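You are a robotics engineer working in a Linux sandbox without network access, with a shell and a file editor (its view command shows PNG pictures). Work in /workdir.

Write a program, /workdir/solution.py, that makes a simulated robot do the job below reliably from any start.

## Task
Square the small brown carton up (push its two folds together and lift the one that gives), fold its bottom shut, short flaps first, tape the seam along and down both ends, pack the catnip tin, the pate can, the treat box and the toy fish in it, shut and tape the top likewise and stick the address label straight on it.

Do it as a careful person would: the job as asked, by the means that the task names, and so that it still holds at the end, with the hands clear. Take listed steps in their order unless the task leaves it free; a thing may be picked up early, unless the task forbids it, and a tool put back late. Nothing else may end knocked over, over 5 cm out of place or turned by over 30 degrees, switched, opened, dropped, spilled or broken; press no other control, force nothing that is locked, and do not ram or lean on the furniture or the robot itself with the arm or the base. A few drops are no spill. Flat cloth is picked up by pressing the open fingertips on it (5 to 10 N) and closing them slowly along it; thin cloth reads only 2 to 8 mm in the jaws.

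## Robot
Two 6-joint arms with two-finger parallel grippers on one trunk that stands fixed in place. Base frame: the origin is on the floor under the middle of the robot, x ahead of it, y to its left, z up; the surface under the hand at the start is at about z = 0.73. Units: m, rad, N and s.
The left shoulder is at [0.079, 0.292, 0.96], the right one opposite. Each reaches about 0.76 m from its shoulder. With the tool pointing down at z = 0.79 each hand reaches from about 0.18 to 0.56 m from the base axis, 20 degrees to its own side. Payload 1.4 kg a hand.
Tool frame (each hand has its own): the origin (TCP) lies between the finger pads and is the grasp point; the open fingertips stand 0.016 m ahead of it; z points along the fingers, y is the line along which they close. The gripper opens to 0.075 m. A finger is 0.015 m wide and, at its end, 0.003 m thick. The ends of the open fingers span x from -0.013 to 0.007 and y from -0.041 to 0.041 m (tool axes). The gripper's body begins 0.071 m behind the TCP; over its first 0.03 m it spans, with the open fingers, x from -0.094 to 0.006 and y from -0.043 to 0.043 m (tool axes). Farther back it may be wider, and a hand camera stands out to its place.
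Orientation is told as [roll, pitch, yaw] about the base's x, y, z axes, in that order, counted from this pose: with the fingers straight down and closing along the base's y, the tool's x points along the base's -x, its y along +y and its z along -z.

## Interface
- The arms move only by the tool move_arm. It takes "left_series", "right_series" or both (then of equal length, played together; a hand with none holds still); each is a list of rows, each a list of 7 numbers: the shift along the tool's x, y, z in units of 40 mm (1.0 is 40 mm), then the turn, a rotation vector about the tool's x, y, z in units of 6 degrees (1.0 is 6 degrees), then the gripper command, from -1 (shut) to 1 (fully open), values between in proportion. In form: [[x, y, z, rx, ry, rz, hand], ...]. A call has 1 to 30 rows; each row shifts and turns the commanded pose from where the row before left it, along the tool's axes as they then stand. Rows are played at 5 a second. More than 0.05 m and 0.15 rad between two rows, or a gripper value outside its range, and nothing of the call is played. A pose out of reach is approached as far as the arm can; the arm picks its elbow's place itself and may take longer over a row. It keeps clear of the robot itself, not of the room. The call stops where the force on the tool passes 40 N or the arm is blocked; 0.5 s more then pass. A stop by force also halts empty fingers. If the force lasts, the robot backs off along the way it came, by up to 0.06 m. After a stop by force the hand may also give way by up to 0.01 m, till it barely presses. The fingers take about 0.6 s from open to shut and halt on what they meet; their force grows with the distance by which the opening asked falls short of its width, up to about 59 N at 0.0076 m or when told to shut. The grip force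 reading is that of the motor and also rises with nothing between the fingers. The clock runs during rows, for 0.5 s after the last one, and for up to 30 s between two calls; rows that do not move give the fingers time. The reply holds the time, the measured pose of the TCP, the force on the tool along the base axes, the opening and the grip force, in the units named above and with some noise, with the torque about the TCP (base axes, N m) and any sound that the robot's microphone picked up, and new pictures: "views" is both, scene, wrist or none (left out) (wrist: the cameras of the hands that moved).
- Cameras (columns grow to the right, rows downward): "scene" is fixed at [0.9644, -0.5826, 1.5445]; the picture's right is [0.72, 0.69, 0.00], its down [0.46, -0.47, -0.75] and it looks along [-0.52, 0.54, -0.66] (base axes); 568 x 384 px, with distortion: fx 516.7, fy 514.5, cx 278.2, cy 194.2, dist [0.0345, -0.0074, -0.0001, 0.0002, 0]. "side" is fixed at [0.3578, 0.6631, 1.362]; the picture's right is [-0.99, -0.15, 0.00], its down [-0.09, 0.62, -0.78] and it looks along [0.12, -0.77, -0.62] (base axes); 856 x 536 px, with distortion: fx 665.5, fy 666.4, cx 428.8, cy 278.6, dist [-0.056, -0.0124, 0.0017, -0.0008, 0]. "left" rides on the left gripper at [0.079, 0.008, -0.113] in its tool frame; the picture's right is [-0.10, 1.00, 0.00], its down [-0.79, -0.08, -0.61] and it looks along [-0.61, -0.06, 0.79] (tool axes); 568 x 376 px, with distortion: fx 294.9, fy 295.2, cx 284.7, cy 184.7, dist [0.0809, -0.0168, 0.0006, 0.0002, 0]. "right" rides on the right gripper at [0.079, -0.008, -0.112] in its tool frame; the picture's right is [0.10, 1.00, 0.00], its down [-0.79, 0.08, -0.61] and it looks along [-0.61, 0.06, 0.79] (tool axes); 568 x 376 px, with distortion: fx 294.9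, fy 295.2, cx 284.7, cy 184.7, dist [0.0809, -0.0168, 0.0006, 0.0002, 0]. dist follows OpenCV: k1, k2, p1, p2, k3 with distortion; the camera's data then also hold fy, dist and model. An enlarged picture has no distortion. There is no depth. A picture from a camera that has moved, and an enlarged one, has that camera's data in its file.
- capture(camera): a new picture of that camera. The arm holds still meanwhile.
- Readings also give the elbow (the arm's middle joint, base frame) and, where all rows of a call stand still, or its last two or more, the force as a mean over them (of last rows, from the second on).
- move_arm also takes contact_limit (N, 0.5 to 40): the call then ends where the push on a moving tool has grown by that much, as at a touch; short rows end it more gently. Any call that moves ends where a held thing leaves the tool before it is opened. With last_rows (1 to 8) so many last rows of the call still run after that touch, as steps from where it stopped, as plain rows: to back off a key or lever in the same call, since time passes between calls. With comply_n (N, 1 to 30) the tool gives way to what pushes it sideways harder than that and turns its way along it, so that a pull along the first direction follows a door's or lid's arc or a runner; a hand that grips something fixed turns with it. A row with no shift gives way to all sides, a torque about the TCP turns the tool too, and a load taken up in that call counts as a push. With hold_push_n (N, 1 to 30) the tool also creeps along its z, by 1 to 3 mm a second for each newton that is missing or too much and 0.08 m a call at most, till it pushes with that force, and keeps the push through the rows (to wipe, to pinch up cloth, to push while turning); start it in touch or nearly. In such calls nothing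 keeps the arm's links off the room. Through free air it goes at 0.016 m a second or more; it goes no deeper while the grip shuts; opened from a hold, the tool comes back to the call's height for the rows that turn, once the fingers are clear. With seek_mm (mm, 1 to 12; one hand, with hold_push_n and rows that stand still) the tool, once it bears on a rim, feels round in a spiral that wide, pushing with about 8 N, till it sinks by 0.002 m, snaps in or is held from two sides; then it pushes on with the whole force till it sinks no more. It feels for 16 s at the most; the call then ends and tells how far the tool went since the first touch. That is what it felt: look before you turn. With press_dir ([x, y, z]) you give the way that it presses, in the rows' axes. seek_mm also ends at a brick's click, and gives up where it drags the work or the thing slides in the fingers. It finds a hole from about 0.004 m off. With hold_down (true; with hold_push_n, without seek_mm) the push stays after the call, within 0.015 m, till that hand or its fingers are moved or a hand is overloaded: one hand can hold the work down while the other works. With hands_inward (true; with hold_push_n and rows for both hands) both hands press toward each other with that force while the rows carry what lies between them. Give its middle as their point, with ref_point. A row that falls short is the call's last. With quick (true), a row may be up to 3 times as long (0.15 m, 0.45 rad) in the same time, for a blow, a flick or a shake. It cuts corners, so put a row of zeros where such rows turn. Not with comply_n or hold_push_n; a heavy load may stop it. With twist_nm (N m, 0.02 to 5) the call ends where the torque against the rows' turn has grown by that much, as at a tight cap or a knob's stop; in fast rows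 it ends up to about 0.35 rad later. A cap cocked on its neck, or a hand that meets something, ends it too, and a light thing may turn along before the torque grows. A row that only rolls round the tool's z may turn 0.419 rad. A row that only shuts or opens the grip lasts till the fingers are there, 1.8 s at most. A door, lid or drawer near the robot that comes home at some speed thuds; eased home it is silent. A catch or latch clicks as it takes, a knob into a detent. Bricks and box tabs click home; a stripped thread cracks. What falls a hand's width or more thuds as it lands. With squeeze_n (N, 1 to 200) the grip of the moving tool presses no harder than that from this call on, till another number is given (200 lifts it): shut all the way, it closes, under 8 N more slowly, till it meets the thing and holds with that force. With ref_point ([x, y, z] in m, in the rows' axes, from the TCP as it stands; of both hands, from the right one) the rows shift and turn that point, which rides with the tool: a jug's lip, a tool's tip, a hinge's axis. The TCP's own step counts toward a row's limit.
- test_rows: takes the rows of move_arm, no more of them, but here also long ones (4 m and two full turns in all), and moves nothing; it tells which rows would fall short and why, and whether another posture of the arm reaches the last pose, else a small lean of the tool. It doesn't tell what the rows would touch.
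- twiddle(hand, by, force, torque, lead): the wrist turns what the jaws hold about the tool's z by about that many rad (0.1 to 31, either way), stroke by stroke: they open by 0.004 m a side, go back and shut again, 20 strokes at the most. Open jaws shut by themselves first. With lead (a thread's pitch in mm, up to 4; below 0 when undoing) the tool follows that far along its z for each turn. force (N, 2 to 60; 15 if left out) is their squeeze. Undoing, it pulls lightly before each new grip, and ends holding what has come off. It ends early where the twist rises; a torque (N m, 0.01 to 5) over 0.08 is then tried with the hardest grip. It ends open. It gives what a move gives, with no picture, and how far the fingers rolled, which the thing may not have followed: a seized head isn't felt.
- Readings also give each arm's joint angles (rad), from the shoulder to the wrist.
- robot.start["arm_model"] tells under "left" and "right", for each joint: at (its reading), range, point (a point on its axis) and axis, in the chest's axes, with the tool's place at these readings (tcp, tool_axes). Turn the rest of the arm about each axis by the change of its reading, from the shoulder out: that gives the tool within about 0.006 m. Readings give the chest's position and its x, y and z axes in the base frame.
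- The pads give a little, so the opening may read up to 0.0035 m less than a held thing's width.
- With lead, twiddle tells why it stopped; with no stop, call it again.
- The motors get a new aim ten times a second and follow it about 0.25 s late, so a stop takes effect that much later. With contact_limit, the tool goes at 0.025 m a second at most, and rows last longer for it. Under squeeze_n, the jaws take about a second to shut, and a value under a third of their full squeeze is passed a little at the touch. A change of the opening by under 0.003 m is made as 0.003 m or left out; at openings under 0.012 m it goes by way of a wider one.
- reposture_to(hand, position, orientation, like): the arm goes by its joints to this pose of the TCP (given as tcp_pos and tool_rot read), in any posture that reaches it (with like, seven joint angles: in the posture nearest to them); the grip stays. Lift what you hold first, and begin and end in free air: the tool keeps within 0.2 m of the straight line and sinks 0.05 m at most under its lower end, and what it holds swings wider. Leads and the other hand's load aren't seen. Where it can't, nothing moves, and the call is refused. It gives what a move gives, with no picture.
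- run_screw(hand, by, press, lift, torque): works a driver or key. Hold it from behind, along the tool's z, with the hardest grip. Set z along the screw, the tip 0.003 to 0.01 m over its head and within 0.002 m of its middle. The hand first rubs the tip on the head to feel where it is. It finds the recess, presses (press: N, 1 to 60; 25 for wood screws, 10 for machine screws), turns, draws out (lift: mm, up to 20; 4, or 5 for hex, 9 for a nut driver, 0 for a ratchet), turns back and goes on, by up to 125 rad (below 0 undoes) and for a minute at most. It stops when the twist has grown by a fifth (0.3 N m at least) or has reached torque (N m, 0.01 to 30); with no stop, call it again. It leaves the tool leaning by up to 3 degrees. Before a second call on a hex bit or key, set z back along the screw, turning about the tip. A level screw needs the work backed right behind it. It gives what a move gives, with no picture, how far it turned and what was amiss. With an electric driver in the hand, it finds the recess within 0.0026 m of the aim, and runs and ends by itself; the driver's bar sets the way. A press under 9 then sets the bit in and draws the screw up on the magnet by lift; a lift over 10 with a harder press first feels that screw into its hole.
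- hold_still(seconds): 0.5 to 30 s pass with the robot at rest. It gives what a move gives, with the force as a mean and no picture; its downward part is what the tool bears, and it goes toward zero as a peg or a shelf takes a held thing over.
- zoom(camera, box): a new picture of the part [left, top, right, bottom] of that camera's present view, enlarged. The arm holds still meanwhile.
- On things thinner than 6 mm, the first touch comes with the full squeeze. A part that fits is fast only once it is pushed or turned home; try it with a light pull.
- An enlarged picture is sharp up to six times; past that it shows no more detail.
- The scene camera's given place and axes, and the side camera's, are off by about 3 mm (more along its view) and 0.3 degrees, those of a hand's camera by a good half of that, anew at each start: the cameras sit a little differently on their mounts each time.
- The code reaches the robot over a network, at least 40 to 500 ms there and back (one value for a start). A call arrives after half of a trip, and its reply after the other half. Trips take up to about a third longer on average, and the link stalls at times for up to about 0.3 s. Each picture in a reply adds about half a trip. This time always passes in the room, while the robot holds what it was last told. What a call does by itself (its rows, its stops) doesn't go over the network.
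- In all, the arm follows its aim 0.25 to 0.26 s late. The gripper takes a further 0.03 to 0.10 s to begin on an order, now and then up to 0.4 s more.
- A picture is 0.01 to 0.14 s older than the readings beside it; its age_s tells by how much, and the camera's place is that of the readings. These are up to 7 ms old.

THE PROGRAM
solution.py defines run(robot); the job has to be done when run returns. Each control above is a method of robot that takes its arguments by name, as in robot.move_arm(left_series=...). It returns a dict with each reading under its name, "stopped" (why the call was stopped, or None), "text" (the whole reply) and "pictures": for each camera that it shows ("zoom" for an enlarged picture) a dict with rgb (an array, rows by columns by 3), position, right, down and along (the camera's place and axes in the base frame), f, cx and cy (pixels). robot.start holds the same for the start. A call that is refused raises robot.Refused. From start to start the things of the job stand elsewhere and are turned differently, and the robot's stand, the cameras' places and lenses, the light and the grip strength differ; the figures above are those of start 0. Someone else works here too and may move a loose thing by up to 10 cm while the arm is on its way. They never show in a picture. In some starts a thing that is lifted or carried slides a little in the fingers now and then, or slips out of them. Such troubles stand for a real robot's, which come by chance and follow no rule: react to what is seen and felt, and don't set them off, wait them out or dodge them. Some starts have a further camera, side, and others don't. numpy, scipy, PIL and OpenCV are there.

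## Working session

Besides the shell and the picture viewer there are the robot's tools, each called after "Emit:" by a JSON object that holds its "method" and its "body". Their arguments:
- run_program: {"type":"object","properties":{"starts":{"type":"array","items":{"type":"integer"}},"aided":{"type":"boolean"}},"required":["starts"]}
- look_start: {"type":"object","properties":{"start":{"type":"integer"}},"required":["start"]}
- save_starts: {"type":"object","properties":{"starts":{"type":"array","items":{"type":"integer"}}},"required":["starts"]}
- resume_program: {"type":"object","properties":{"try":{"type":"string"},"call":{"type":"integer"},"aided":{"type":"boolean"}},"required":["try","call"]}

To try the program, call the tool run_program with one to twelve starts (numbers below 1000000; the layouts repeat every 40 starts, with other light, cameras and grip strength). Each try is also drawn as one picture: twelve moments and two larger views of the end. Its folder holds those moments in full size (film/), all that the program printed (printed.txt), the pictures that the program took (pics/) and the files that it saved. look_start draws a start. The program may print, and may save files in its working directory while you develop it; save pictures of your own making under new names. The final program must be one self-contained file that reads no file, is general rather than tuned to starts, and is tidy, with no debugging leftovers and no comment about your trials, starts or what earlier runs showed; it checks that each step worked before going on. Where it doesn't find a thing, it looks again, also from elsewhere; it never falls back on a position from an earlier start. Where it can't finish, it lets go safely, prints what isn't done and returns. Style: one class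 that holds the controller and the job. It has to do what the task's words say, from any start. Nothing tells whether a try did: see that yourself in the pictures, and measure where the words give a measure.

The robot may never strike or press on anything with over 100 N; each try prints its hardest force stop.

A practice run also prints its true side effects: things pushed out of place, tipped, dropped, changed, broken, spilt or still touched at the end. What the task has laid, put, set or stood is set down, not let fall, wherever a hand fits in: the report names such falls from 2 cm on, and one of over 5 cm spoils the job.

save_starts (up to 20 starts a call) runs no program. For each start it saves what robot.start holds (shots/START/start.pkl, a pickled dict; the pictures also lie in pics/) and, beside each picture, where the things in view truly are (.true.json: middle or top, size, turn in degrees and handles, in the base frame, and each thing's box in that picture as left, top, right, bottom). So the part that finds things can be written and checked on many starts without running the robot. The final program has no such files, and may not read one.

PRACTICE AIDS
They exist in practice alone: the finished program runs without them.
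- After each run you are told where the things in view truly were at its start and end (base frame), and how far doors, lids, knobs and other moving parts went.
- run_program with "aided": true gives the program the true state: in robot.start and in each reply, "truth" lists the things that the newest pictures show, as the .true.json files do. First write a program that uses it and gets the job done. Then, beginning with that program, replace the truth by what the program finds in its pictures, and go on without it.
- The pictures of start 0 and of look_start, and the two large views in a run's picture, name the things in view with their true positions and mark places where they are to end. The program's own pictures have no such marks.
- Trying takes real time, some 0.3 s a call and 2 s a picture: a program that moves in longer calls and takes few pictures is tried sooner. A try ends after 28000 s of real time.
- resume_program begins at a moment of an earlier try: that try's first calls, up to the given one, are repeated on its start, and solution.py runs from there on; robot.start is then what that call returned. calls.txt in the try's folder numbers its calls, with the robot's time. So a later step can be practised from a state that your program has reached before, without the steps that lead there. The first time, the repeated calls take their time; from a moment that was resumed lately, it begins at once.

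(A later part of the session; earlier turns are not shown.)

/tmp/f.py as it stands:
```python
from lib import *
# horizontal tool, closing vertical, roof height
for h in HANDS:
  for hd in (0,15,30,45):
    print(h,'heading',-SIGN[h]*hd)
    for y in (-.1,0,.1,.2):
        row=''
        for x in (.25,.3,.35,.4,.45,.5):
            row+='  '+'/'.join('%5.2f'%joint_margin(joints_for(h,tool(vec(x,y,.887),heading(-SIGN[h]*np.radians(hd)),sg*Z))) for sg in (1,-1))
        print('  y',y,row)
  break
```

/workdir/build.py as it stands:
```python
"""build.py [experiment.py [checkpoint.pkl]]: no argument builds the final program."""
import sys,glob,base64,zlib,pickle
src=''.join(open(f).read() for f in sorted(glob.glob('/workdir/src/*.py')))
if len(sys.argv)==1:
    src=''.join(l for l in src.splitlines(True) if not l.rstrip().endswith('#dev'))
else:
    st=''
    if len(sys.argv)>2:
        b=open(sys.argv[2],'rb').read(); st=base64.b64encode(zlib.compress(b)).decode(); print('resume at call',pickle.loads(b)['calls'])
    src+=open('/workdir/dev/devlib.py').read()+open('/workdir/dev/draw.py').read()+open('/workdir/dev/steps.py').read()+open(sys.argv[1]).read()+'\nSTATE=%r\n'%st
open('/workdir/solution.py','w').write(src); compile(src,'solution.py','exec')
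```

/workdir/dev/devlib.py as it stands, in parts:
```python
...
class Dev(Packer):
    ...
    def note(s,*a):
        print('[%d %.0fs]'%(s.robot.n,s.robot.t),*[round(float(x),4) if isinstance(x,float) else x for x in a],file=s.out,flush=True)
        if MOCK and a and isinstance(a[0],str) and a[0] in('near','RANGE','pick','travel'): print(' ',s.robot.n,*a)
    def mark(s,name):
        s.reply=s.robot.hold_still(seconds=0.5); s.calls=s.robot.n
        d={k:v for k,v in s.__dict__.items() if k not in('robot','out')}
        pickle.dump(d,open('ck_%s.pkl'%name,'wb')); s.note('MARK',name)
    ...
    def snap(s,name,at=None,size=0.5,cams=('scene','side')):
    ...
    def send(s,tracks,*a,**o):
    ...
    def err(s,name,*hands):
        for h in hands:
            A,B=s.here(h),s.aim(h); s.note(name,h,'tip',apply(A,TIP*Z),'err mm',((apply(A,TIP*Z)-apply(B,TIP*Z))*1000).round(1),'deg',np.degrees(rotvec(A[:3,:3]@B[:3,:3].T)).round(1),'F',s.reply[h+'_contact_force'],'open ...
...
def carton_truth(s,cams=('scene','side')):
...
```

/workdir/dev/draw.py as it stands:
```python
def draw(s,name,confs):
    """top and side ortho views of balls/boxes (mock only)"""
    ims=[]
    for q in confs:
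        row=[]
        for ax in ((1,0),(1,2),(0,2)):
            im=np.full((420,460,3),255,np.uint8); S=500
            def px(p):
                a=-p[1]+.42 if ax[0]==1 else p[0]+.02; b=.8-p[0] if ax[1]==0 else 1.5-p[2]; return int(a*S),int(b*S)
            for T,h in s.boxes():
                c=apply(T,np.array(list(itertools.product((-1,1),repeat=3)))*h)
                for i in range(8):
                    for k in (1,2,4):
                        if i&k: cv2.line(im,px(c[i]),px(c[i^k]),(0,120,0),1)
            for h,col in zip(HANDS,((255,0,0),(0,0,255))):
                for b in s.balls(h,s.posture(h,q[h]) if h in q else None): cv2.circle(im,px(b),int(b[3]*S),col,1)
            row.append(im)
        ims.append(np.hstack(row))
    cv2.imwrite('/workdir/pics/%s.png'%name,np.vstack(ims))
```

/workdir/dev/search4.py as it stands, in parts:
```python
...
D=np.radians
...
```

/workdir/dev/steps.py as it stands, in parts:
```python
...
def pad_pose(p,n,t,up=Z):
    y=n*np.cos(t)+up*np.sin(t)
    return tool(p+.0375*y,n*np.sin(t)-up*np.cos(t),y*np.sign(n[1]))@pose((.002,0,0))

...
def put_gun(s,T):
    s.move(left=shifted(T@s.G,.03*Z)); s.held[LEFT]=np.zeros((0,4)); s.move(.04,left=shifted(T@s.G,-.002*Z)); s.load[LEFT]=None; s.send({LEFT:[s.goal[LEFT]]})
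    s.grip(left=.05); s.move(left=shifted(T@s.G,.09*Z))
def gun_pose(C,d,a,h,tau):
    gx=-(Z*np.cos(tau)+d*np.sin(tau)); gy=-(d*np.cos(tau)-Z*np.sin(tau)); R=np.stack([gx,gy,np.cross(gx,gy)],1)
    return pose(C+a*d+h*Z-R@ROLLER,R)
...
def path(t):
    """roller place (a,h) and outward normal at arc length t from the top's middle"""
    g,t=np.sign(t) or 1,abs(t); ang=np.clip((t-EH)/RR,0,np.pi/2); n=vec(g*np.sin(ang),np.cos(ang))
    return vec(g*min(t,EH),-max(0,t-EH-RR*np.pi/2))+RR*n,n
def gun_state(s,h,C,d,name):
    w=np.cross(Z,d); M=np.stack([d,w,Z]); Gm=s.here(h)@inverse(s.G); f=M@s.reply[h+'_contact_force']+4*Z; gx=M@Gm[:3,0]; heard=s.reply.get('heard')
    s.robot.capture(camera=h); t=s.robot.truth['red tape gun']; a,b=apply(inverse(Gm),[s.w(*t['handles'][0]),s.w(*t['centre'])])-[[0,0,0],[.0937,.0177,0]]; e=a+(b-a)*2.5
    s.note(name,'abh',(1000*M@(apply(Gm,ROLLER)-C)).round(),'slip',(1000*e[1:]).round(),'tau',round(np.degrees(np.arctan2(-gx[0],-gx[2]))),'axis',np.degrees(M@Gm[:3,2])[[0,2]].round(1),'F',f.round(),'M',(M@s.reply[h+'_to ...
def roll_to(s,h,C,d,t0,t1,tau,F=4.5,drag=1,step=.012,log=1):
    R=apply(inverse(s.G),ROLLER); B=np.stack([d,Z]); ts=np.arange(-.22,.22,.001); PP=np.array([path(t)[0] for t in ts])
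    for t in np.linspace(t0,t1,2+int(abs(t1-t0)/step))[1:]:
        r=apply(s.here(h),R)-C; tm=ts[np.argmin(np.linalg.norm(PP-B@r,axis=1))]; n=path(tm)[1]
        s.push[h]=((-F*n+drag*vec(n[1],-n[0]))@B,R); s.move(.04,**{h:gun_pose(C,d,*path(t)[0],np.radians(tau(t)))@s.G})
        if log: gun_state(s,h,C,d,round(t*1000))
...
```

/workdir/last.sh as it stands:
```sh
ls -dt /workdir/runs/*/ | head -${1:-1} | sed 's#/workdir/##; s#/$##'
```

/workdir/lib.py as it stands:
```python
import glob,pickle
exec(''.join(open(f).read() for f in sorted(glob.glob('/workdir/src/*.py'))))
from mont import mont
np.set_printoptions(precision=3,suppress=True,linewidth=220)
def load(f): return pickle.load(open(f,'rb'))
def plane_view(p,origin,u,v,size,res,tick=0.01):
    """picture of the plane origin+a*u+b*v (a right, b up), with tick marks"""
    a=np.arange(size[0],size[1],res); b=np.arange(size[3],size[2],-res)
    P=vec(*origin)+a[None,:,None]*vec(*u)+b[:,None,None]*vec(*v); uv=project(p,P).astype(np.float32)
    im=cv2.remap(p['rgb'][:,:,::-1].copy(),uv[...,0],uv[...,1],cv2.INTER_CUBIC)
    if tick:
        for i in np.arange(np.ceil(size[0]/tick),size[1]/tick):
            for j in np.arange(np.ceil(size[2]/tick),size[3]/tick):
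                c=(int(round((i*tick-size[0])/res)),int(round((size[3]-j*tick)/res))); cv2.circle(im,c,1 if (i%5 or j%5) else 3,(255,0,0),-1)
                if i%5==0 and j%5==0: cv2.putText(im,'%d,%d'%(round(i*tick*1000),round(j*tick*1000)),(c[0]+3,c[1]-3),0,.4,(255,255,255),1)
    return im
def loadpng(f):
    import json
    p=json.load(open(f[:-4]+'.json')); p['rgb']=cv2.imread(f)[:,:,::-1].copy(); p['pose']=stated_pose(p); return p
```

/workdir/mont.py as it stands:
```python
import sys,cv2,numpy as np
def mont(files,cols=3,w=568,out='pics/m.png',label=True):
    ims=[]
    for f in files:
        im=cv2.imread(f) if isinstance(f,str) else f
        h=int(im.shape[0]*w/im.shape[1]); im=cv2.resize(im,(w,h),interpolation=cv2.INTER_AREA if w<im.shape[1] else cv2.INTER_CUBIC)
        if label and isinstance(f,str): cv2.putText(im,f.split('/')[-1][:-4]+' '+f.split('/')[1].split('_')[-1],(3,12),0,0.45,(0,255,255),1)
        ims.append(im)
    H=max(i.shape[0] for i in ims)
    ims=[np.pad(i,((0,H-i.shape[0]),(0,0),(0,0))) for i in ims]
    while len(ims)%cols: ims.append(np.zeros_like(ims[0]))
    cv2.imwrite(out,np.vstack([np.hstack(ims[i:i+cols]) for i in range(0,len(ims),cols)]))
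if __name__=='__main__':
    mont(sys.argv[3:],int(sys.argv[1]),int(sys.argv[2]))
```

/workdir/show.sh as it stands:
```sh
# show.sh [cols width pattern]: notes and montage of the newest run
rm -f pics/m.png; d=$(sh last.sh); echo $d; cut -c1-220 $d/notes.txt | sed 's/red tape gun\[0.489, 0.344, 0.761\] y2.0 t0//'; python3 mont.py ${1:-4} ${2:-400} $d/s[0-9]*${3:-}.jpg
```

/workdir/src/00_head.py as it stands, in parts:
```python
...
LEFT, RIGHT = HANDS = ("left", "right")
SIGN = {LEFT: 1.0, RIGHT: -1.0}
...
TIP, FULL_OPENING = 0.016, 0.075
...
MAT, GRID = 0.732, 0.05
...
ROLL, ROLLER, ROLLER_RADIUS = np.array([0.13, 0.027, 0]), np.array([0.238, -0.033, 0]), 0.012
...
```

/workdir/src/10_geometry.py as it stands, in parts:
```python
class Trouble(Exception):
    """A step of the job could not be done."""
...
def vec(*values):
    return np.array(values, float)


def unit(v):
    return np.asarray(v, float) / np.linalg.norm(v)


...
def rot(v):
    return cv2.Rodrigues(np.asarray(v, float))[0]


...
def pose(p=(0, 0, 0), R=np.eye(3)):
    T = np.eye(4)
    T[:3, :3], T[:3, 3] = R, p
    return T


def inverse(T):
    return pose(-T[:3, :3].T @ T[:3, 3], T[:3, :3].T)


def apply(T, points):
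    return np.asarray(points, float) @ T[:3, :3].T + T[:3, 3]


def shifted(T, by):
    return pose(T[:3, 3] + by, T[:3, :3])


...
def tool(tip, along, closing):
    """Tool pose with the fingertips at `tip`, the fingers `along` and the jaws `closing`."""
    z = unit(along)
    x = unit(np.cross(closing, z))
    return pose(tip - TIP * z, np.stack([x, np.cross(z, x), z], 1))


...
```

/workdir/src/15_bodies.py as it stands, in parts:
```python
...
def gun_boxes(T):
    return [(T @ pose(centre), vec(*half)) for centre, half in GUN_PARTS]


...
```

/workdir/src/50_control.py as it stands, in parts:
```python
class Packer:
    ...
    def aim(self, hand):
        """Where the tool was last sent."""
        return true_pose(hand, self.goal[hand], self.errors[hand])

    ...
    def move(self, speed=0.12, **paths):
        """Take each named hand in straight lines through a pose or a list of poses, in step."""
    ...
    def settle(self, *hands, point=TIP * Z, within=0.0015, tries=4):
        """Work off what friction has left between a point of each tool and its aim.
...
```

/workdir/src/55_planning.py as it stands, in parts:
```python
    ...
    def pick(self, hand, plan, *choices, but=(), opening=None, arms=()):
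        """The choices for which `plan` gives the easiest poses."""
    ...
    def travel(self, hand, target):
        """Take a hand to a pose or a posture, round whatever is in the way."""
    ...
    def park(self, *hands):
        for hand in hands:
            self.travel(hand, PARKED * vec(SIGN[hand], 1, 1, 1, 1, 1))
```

```bash
cd /workdir; for f in e10 e12 e16 e17 e19 e21 e22 e25; do echo "#### $f"; cat dev/$f.py; done
```

```text
#### e10
def experiment(s):
    s.watch=('',); D=np.radians; s.push={h:None for h in HANDS}
    K,th=s.carton_truth()
    if MOCK: K=pose(s.w(.422,.044,.81),K[:3,:3])
    tumble(s,K,D(115),D(205),vec(0,0,.02),s.w(.42,.03,MAT+.1267))
    K,th=s.carton_truth(); s.note(K[:3],np.degrees(th)); s.mark('up')
    if MOCK: K=pose(s.w(.42,.03,.859),K[:3,:3])
    elif K[2,2]>-.9: raise Trouble('not up')
    fold_short(s,K,135); s.mark('short')
#### e12
def experiment(s):
    s.watch=('',); D=np.radians
    def th(): return round(np.degrees(s.carton_truth(('scene',))[1]),1)
    lean(s,105,5); s.push[LEFT]=None; s.move(left=[shifted(s.aim(LEFT),.04*Y+.05*Z),shifted(s.aim(LEFT),.14*Y+.2*Z)])
    for hold in (0,3,10,25):
        for a,f in ((105,3),(120,4),(133,4)): lean(s,a,f)
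        a0=th()
        if hold: s.robot.hold_still(seconds=hold)
        a1=th()
        for a,f in ((118,2),(103,1),(88,0),(70,0)): lean(s,a,f)
        s.note(hold,a0,a1,th(),s.robot.truth['small brown carton']['centre'])
        if hold<25: lean(s,88,1)
    s.robot.hold_still(seconds=20); s.note(th()); s.move(right=shifted(s.aim(RIGHT),.05*Z-.03*Y)); s.mark('squared')
#### e16
def experiment(s):
    s.watch=('',); D=np.radians; s.push={h:None for h in HANDS}
    park(s,*HANDS)
    K,th=s.carton_truth(('scene',))
    if MOCK: K=pose(s.w(.422,.044,.81),K[:3,:3]); th=1.57
    stand_up(s,K,s.w(.41,.03,0)); park(s,*HANDS); s.snap('stood',(.42,.04,.85),.6,('scene',)); s.mark('stood')
#### e17
def experiment(s):
    s.watch=('',); D=np.radians
    K,th=s.carton_truth()
    if MOCK: K=pose(s.w(.412,.042,.858),K[:3,:3]); th=1.57
    u=unit(K[:3,0]*[1,1,0]); u=u*np.sign(u[1]); c=K[:3,3]; o=.05; s.opening={h:o for h in HANDS}
    def at(h,a,gap=.002,r=.058,t=.45):
        n=SIGN[h]*u; a=np.radians(a); z=unit(-n*np.sin(t)-Z*np.cos(t)+.25*X)
        return tool(c+n*.107+.047*Z+r*(Z*np.cos(a)-n*np.sin(a))+gap*(n*np.cos(a)+Z*np.sin(a)),z,u)@pose((.002,-SIGN[h]*o/2,0))
    def tell(n): s.robot.capture(camera='scene'); s.robot.capture(camera='side'); s.tell(n); s.note([s.reply[h+'_contact_force'] for h in HANDS],[((s.here(h)-s.aim(h))[:3,3]*1000).round() for h in HANDS])
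    s.swing(**{h:shifted(at(h,0,.02),.035*Z) for h in HANDS}); s.move(**{h:at(h,0,.012) for h in HANDS}); s.settle(*HANDS)
    for a in (15,30,45,60,75,90,105):
        s.move(.04,**{h:at(h,a) for h in HANDS}); tell('in %d'%a)
        if a in(30,60,105): s.snap('in',c+.05*Z,.5,('scene',))
    s.mark('in')
    s.move(.06,**{h:[at(h,a) for a in np.linspace(90,-5,6)] for h in HANDS}); tell('out')
#### e19
def experiment(s):
    s.watch=('','red tape gun'); D=np.radians; s.furnish()
    K,th=s.carton_truth()
    if MOCK: K=pose(s.w(.422,.04,.858),rot(1.57*Z)); s.solids['carton']=carton_panels(K,1.57,[[0,1.2,0,1.2],[0]*4])
    u=unit(K[:3,0]*[1,1,0]); u=u*np.sign(u[1]); crease(s,K[:3,3]+.047*Z,u,(RIGHT,))
    if not MOCK: K,th=s.carton_truth()
    turn_by_flap(s,K,s.w(.42,.02,0),D(-60),.909)
    K,th=s.carton_truth()
    if MOCK: K=pose(s.w(.42,.02,.858),rot(D(30)*Z))
    u=unit(K[:3,1]*[1,1,0]); u=u*np.sign(u[1])
    s.mark('turned'); fold_pair(s,K[:3,3]+.0507*Z,u,.0767,90,.055,5); s.carton_truth(); s.park(*HANDS); s.snap('long',K[:3,3],.5)
    T=gun_truth(s); take_gun(s,T,0); T2=pose(s.w(.40,.355,.761),rot(D(-80)*Z))@pose((-.13,-.027,0)); put_gun(s,T2)
    s.snap('turned',(.42,.35,.8),.5,('scene',)); T=T2 if MOCK else gun_truth(s); s.note(T2[:3,3],T[:3,3]); take_gun(s,T,1); s.snap('flipped',(.42,.35,.8),.5,('scene',)); s.note(s.G); s.mark('gun')
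#### e21
def experiment(s):
    s.watch=('','red tape gun'); D=np.radians; s.furnish()
    K,th=s.carton_truth()
    if MOCK: K=pose(s.w(.42,.02,.858),rot(D(33)*Z))
    u=unit(K[:3,1]*[1,1,0]); u=u*np.sign(u[1])
    fold_pair(s,K[:3,3]+.0507*Z,u,.0767,90,.055,6); s.carton_truth(); s.park(*HANDS); s.snap('long',K[:3,3],.5); s.mark('long')
    T=gun_truth(s); take_gun(s,T,0); T2=pose(s.w(.40,.355,.761),rot(D(-80)*Z))@pose((-.13,-.027,0)); put_gun(s,T2)
    s.snap('turned',(.42,.35,.8),.5,('scene',)); T=T2 if MOCK else gun_truth(s); s.note(T2[:3,3],T[:3,3]); take_gun(s,T,1); s.snap('flipped',(.42,.35,.8),.5,('scene',)); s.note(s.G); s.mark('gun')
#### e22
def experiment(s):
    s.watch=('','red tape gun'); D=np.radians
    K,th=s.carton_truth()
    if MOCK: K=pose(s.w(.421,.03,.858),rot(D(32)*Z))
    d=unit(K[:3,0]*[1,1,0]); d*=np.sign(d[0]); C=K[:3,3]+.0525*Z; s.note(C,d)
    def g(a,h,tau=6): return gun_pose(C,d,a,h,D(tau))@s.G
    E=.1085+.012
    P=[g(-E-.012,-.05),g(-E,-.05),g(-E,.012),g(0,.012),g(E,.012),g(E,.012,55),g(E,-.06,55),g(E+.02,-.08,30)]
    s.note('pick',[round(s.margin(LEFT,T),2) for T in P])
    arms=[s.balls(LEFT,s.posture(LEFT,T)) for T in P[:3]+[g(-.05,.012)]]
    p=s.pick(RIGHT,lambda a,hd,t,cl:[hold_pose(C,d,a,0,D(hd),D(t),D(hd+cl),z) for z in (0,)],(.055,.04,.03),(55,65,70),(45,55),(90,),but=('carton',),opening=.075,arms=arms)
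    def H(z,hd=45): return hold_pose(C,d,p[0],0,D(hd),D(p[2]),D(hd+p[3]),z)
    s.travel(LEFT,shifted(g(-E-.03,.08),.07*np.cross(Z,d)))
    s.opening[RIGHT]=.075; s.travel(RIGHT,H(.07)); s.move(right=H(.045)); s.push[RIGHT]=(-14*Z,TIP*Z); s.move(.04,right=[H(0),H(0,p[1])]); s.robot.hold_still(seconds=3); s.err('hold',RIGHT)
    s.move(left=[g(-E-.02,.04),P[0]]); s.settle(LEFT,point=apply(inverse(s.G),ROLLER)); s.err('pre',LEFT); s.snap('pre',C-.1*d,.4); s.snap('pre',cams=HANDS); s.tp=(C,d,p); s.mark('pre')
    R=apply(inverse(s.G),ROLLER)
    def go(name,pts,f,v=.03,cams=('scene',)):
        s.push[LEFT]=(f,R); s.move(v,left=[g(*q) for q in pts]); r=apply(s.here(LEFT),R)-C; F=np.array(s.reply['left_contact_force']); w=np.cross(Z,d)
        s.note(name,'roller a,b,h',(1000*vec(r@d,r@w,r[2])).round(1),'F',vec(F@d,F@w,F[2]).round(1)); s.snap(name,C+pts[-1][0]*d,.4,cams)
    go('touch',[(-E,-.05)],4*d,cams=('scene','left')); go('up1',[(-E,-.025)],4*d,cams=('left',)); go('up2',[(-E,-.004)],4*d,cams=('left',))
    go('edge',[(-E+.004,.008),(-E+.014,.012)],3*d-4*Z,cams=('left',)); go('top1',[(-.08,.012)],2*d-5*Z,cams=('left',)); go('top2',[(-.05,.012)],2*d-5*Z,cams=('scene','side','left')); s.mark('top2')
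#### e25
def experiment(s):
    s.watch=('',); D=np.radians; C,d,p=s.tp; fix_grip(s,LEFT); R=apply(inverse(s.G),ROLLER); w=np.cross(Z,d)
    s.move(.03,left=gun_pose(C,d,-.129,-.045,D(7))@s.G); s.settle(LEFT,point=R)
    for f in (0,3,5):
        s.push[LEFT]=(f*d,R); s.move(.02,left=gun_pose(C,d,-.1205,-.045,D(7))@s.G)
    roll_to(s,LEFT,C,d,-.178,-.12,lambda t:6,F=5,drag=1,step=.007); roll_to(s,LEFT,C,d,-.12,-.05,lambda t:6,F=5,drag=1,step=.02,log=0)
    s.push[RIGHT]=None; s.move(.06,right=shifted(s.aim(RIGHT),.03*Z)); s.opening[RIGHT]=.04
    tau=lambda t: np.interp(t,(0,.12),(6,52))
    arms=[s.balls(LEFT,s.posture(LEFT,gun_pose(C,d,*path(t)[0],D(tau(t)))@s.G)) for t in np.arange(-.05,.19,.03)]
    p=s.pick(RIGHT,lambda a,hd,t,cl:[hold_pose(C,d,a,-.06,D(hd),D(t),D(hd+cl),z) for z in (.03,0)],(0,.03,.06),(90,75,105),(35,45,55),(90,),but=('carton',),arms=arms)
    def H(z): return hold_pose(C,d,p[0],-.06,D(p[1]),D(p[2]),D(p[1]+p[3]),z)
    s.move(right=H(.03)); s.push[RIGHT]=(-12*Z,TIP*Z); s.move(.04,right=H(0)); s.mark('side')
    roll_to(s,LEFT,C,d,-.05,.08,tau,F=5,step=.03); roll_to(s,LEFT,C,d,.08,.18,tau,F=5); s.snap('down',C+.1*d,.5)
    for t in (44,36,28,20):
        s.push[LEFT]=(-2*d,R); s.move(.04,left=gun_pose(C,d,*path(.18)[0],D(t))@s.G); gun_state(s,LEFT,C,d,'tilt')
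    s.push[LEFT]=None
    for a in (.135,.15,.18): s.move(.04,left=gun_pose(C,d,a,-.05,D(20))@s.G); gun_state(s,LEFT,C,d,'off')
    s.snap('off',C+.1*d,.4); s.push[RIGHT]=None; s.move(right=H(.05))
    peek(s,RIGHT,'near',C-.24*d-.13*w+.06*Z,C-.108*d-.02*Z)
```

View /workdir/start0/pics/000_side.png

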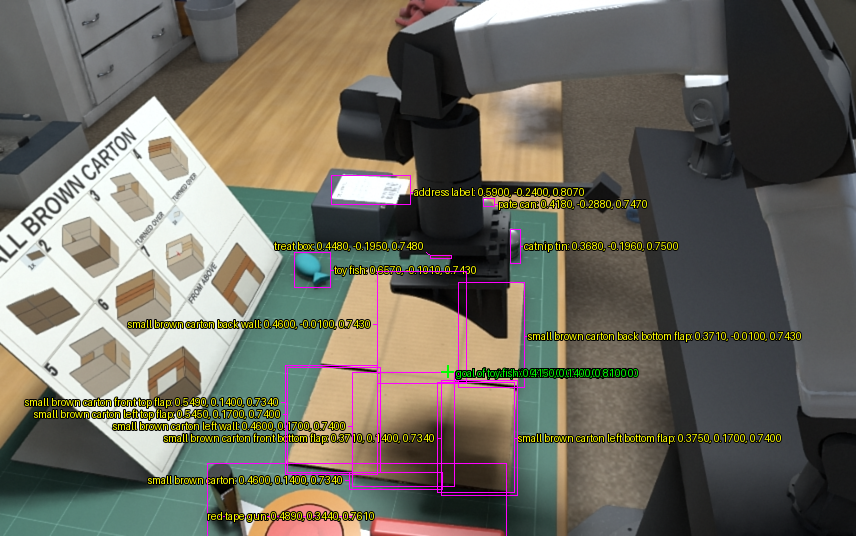

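```bash
cd /workdir && cat >> dev/steps.py <<'EOF'
def roll_over(s,c,d,ahead,height,to,F=4,inset=(.022,.018)):
    """c: centre of the footprint"""
    w=np.cross(Z,d); c=np.r_[c[:2],MAT]; to=np.r_[to[:2],MAT]; f0=c+ahead/2*d; f1=to-height/2*d; r=-(ahead-inset[0])*d+(height-inset[1])*Z; dead=np.arctan2(-r@d,r[2]); O={}
    def piv(ph,k,up=0): return f0+k*(f1-f0)+rot(w*ph)@r+up*Z
    def at(h,ph,k,up=0,out=0,p=None):
        t,l0,dl=p or O[h]; n=-SIGN[h]*w
        return pad_pose(piv(ph,k,up)-(.0785+out)*n,n,t,rot(w*(l0+dl*min(1,ph/dead)))@Z)
    way=[(dead*x,.75*x,0) for x in np.linspace(0,1,6)]+[(dead,.85,.008),(dead,1,.008),(dead+.1,1,0)]+[(x,1,0) for x in np.linspace(dead+.2,np.pi/2,4)]
    for h in HANDS:
        s.opening[h]=.075; O[h]=s.pick(h,lambda *p:[at(h,*x,p=p) for x in [(0,0,.04,.015)]+way[::2]+[(np.pi/2,1,.04,.015)]],(.7,.8,.6,.9),(-.6,-.3,-.9,0),(.6,.3,0),but=('carton',))
    for h in HANDS: s.travel(h,at(h,0,0,.04,.015))
    s.move(**{h:at(h,0,0,0,.01) for h in HANDS}); s.settle(*HANDS); s.move(.03,**{h:at(h,0,0) for h in HANDS})
    s.push={h:(-SIGN[h]*w*F,vec(0,SIGN[h]*.0375,TIP)*[1,np.sign(at(h,0,0)[:3,1]@w),1]) for h in HANDS}; s.send({h:[s.goal[h]] for h in HANDS}); s.err('clamp',*HANDS)
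    s.load={h:(.5*Z,TIP*Z) for h in HANDS}
    for a,b in ((1,3),(3,6),(6,8),(8,11),(11,13)):
        s.move(.06,**{h:[at(h,*x) for x in way[a:b]] for h in HANDS}); s.snap('roll%d'%np.degrees(way[b-1][0]),c+.12*Z,.7,('scene',))
    s.err('end',*HANDS); s.push={h:None for h in HANDS}; s.load={h:None for h in HANDS}
    s.move(.06,**{h:[at(h,np.pi/2,1,0,.012),at(h,np.pi/2,1,.04,.015)] for h in HANDS})
EOF
cat > dev/e26.py <<'EOF'
def experiment(s):
    s.watch=('',); D=np.radians; C,d,p=s.tp; R=apply(inverse(s.G),ROLLER); w=np.cross(Z,d)
    tau=lambda t: np.interp(t,(0,.12),(6,52))
    roll_to(s,LEFT,C,d,-.05,.085,tau,F=5,step=.03,log=0); roll_to(s,LEFT,C,d,.085,.14,tau,F=1,log=1); roll_to(s,LEFT,C,d,.14,.18,tau,F=5,log=1)
    for t in (40,28,20):
        s.push[LEFT]=(-2*d,R); s.move(.04,left=gun_pose(C,d,*path(.18)[0],D(t))@s.G); gun_state(s,LEFT,C,d,'tilt')
    s.push[LEFT]=None; s.move(.06,left=[gun_pose(C,d,a,h,D(20))@s.G for a,h in((.14,-.05),(.14,.04))])
    s.push[RIGHT]=None; s.move(right=shifted(s.aim(RIGHT),.05*Z)); K,th=s.carton_truth(); s.park(RIGHT)
    T2=pose(s.w(.40,.355,.761),rot(D(-80)*Z))@pose((-.13,-.027,0)); s.travel(LEFT,shifted(T2@s.G,.05*Z)); put_gun(s,T2); s.solids['gun']=gun_boxes(T2); s.park(LEFT); s.snap('taped',C,.6); s.mark('taped')
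    if MOCK: K=pose(s.w(.421,.03,.858),rot(D(32)*Z))
    d=unit(K[:3,0]*[1,1,0]); d*=np.sign(d[0]); to=s.w(.43,.04,0)
    roll_over(s,K[:3,3],d,.217,.179,to); K,th=s.carton_truth(); s.note(K[:3]); s.mark('lying')
    if MOCK: K=pose(to,tool(Z,d,w)[:3,:3])
    if abs(K[2,2])>.1: raise Trouble('not lying')
    d=unit(K[:3,2]*[1,1,0]); d*=np.sign(d[0])
    roll_over(s,K[:3,3]-.037*d,d,.179,.217,to,inset=(.025,.018)); K,th=s.carton_truth(); s.note(K[:3]); s.park(*HANDS); s.mark('upright')
EOF
python3 build.py dev/e26.py runs/051_start0/ck_side.pkl && python3 mock.py
```

```text
resume at call 384
  430 pick left 1 [0.7, -0.6, 0.6]
  430 pick right 1 [0.7, -0.9, 0]
  449 pick left 1 [0.7, -0.6, 0.6]
  449 pick right 1 [0.7, -0.9, 0]
mock ok 86 calls 114 s
```

Emit:
{"method": "resume_program", "body": {"try": "051_start0", "call": 384, "aided": true}}

```text
start 0: the program ran to its end; ended at 783 s after 92 calls; force stops 0; side effects: none; picture: runs/052_start0/film.png
truly, at the start (base frame, m): small brown carton middle [0.46, 0.14, 0.734], turned -90.0 degrees; catnip tin middle [0.368, -0.196, 0.75], turned 91.0 degrees; small brown carton inside top [0.415, 0.14, 0.81], turned -90.0 degrees; pate can middle [0.418, -0.288, 0.747], turned -147.0 degrees; treat box middle [0.448, -0.195, 0.748], turned -87.0 degrees; toy fish middle [0.657, -0.101, 0.743], turned -46.0 degrees; address label middle [0.59, -0.24, 0.807], turned -90.0 degrees; small brown carton left bottom flap middle [0.375, 0.17, 0.74], turned to 0.0 degrees (shut 90.0, open 0.0); small brown carton front bottom flap middle [0.371, 0.14, 0.734], turned to 0.0 degrees (shut 90.0, open 0.0); small brown carton left wall middle [0.46, 0.17, 0.74], turned to 2.0 degrees (shut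 90.0, open 0.0); small brown carton back bottom flap middle [0.371, -0.01, 0.743], turned to 0.0 degrees (shut 90.0, open 0.0); small brown carton left top flap middle [0.545, 0.17, 0.74], turned to 0.0 degrees (shut 90.0, open 0.0); small brown carton front top flap middle [0.549, 0.14, 0.734], turned to 0.0 degrees (shut 90.0, open 0.0); small brown carton back wall middle [0.46, -0.01, 0.743], turned to 178.0 degrees (shut 90.0, open 0.0); small brown carton right bottom flap middle [0.375, -0.04, 0.736], turned to -0.0 degrees (shut 90.0, open 0.0); red tape gun middle [0.489, 0.344, 0.761], turned 2.0 degrees
truly, at the end (base frame, m): small brown carton middle [0.397, 0.089, 0.784], turned 30.0 degrees; catnip tin middle [0.327, -0.403, 0.748], turned 91.0 degrees; pate can middle [0.32, -0.488, 0.745], turned -148.0 degrees; treat box middle [0.423, -0.421, 0.746], turned -87.0 degrees; toy fish middle [0.657, -0.101, 0.743], turned -46.0 degrees; address label middle [0.59, -0.24, 0.807], turned -90.0 degrees; red tape gun middle [0.377, 0.385, 0.761], turned -78.0 degrees; small brown carton front top flap middle [0.396, 0.09, 0.873], turned to -1.0 degrees (shut 90.0, open 0.0)
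truly, parts that move: small brown carton left bottom flap turns from 90 (shut) to 0 (open) degrees: 0 at the start, 0 to 94.1 on the way, 93 at the end; small brown carton front bottom flap turns from 90 (shut) to 0 (open) degrees: 0 at the start, 0 to 90.4 on the way, 90.3 at the end; small brown carton left wall turns from 90 (shut) to 0 (open) degrees: 2 at the start, 2 to 87.4 on the way, 87.4 at the end; small brown carton back bottom flap turns from 90 (shut) to 0 (open) degrees: 0 at the start, 0 to 90.5 on the way, 90.4 at the end; small brown carton left top flap turns from 90 (shut) to 0 (open) degrees: 0 at the start, 0 to 1.4 on the way, 1.3 at the end; small brown carton front top flap turns from 90 (shut) to 0 (open) degrees: 0 at the start, -1 to 7 on the way, -1 at the end; small brown carton back wall turns from 90 (shut) to 0 (open) degrees: 178 at the start, 92.6 to 178 on the way, 92.6 at the end; small brown carton right bottom flap turns from 90 (shut) to 0 (open) degrees: -0 at the start, -0 to 95.6 on the way, 92.3 at the end
```

```bash
cd /workdir && sh show.sh 4 400 | sed 's/ [a-z][a-z]=[-0-9]*//g'
```

```text
runs/052_start0
[391 676s] 96 abh [121.  -2.   6.] slip [-0. -1.] tau 39 axis [-2.7  0.1] F [-4.  3. -1.] M [-0.01 -0.39  0.07] None
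[393 677s] 107 abh [116.   2.   8.] slip [-1.  0.] tau 47 axis [-1.7  0.6] F [-6.  3. -2.] M [-0.06 -0.39  0.08] None
[395 679s] 118 abh [132.  -0.  -1.] slip [-0. -1.] tau 50 axis [-2.2  0.5] F [-6.  3. -2.] M [-0.02 -0.38  0.05] None
[397 680s] 129 abh [124.   2.  -3.] slip [1. 1.] tau 52 axis [-1.   0.5] F [-5.  3. -1.] M [-0.01 -0.34  0.05] None
[399 681s] 140 abh [124.   2. -13.] slip [-0.  1.] tau 52 axis [-0.9  0.3] F [ 1. -0.  2.] M [ 0.01 -0.32 -0.02] None
[401 682s] 150 abh [117.   3. -19.] slip [0. 3.] tau 53 axis [-0.4  0.8] F [5. 1. 2.] M [ 0.04 -0.86  0.04] rip
[403 683s] 160 abh [117.   4. -29.] slip [2. 4.] tau 53 axis [-0.6  0.8] F [5. 0. 2.] M [ 0.05 -0.85  0.02] None
[405 684s] 170 abh [117.   3. -39.] slip [-0.  5.] tau 53 axis [-0.6  0.4] F [4. 0. 2.] M [ 0.09 -0.89 -0.03] None
[407 686s] 180 abh [117.   2. -49.] slip [-0.  4.] tau 53 axis [-0.7  0.4] F [ 4. -0.  1.] M [ 0.06 -0.87  0.02] None
[409 688s] tilt abh [117.   3. -51.] slip [-2.  1.] tau 42 axis [-0.4  0.5] F [ 6. -3. -0.] M [ 0.01 -0.45 -0.03] None
[410 690s] TEXT heard: snap
[411 690s] tilt abh [123.   2. -49.] slip [-0.  3.] tau 29 axis [-0.5 -0.1] F [ 6. -2.  0.] M [ 0.08 -0.43 -0.02] snap
[413 692s] tilt abh [127.   1. -47.] slip [-2.  1.] tau 20 axis [-0.9 -0.3] F [ 5. -2.  2.] M [ 0.1  -0.38 -0.03] None
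[427 717s] SNAP taped [0.365, 0.094, 0.858] y-142.0 t90
[428 718s] MARK taped
[428 718s] pick left 1 [0.7, -0.6, 0.6]
[428 718s] pick right 1 [0.7, -0.9, 0]
[437 734s] clamp left tip [0.299 0.004 0.917] err mm [6.8 0.6 5. ] deg [-0.3 -0.7  1.1] F [-3.9, 5.2, 0.5] open 0.0749
[437 734s] clamp right tip [ 0.351 -0.081  0.906] err mm [ 1.4 -2.9 -0.9] deg [-0.5 -0.5 -0.5] F [5.3, -4.0, -0.2] open 0.0749
[439 736s] SNAP roll20 [0.367, 0.09, 0.886] y-142.0 t91
[441 739s] SNAP roll50 [0.376, 0.096, 0.895] y-143.0 t90
[443 740s] SNAP roll50 [0.328, 0.059, 0.901] y-139.0 t92
[445 743s] SNAP roll71 [0.38, 0.1, 0.873] y-142.0 t91
[447 746s] SNAP roll90 [0.41, 0.125, 0.841] y-75.0 t92
[447 746s] end left tip [0.453 0.12  0.96 ] err mm [4.9 2.7 8.4] deg [-0.4 -0.9  1.1] F [-5.3, 1.6, -0.3] open 0.0749
[447 746s] end right tip [0.494 0.027 0.943] err mm [-1.3 -1.1  2.1] deg [0.7 0.8 0.4] F [-3.4, -5.1, -0.9] open 0.0749
[450 747s] [[-0.031  0.628 -0.777  0.455]
 [ 0.036 -0.777 -0.629  0.063]
 [-0.999 -0.047  0.001  0.84 ]]
[451 748s] MARK lying
[451 748s] pick left 1 [0.7, -0.6, 0.6]
[451 748s] pick right 1 [0.7, -0.9, 0]
[460 760s] clamp left tip [0.336 0.026 0.956] err mm [ 3.1 -2.1  6.5] deg [-0.1 -0.2  0.6] F [-3.0, 4.3, -0.4] open 0.0749
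[460 760s] clamp right tip [ 0.386 -0.051  0.944] err mm [-5.4  1.  -0.3] deg [-0.6  1.3 -0.2] F [5.7, -2.9, 0.8] open 0.0749
[462 762s] SNAP roll15 [0.396, 0.109, 0.849] y26.0 t92
[464 765s] SNAP roll37 [0.338, 0.065, 0.845] y33.0 t91
[466 766s] SNAP roll37 [0.373, 0.091, 0.784] y32.0 t90
[468 769s] SNAP roll62 [0.373, 0.091, 0.784] y32.0 t90
[470 772s] SNAP roll90 [0.376, 0.093, 0.79] y32.0 t90
[470 772s] end left tip [0.478 0.122 0.937] err mm [16.4 -8.3 26.9] deg [-3.2 -4.8  0.2] F [-3.6, 0.8, 1.5] open 0.0746
[470 772s] end right tip [0.491 0.059 0.921] err mm [-18.9  17.6  21.1] deg [3.3 1.6 4.1] F [-4.8, -2.4, 0.8] open 0.0749
[473 774s] [[-0.869  0.494 -0.001  0.431]
 [-0.494 -0.869 -0.001  0.02 ]
 [-0.001 -0.     1.     0.784]]
[476 783s] MARK upright
```

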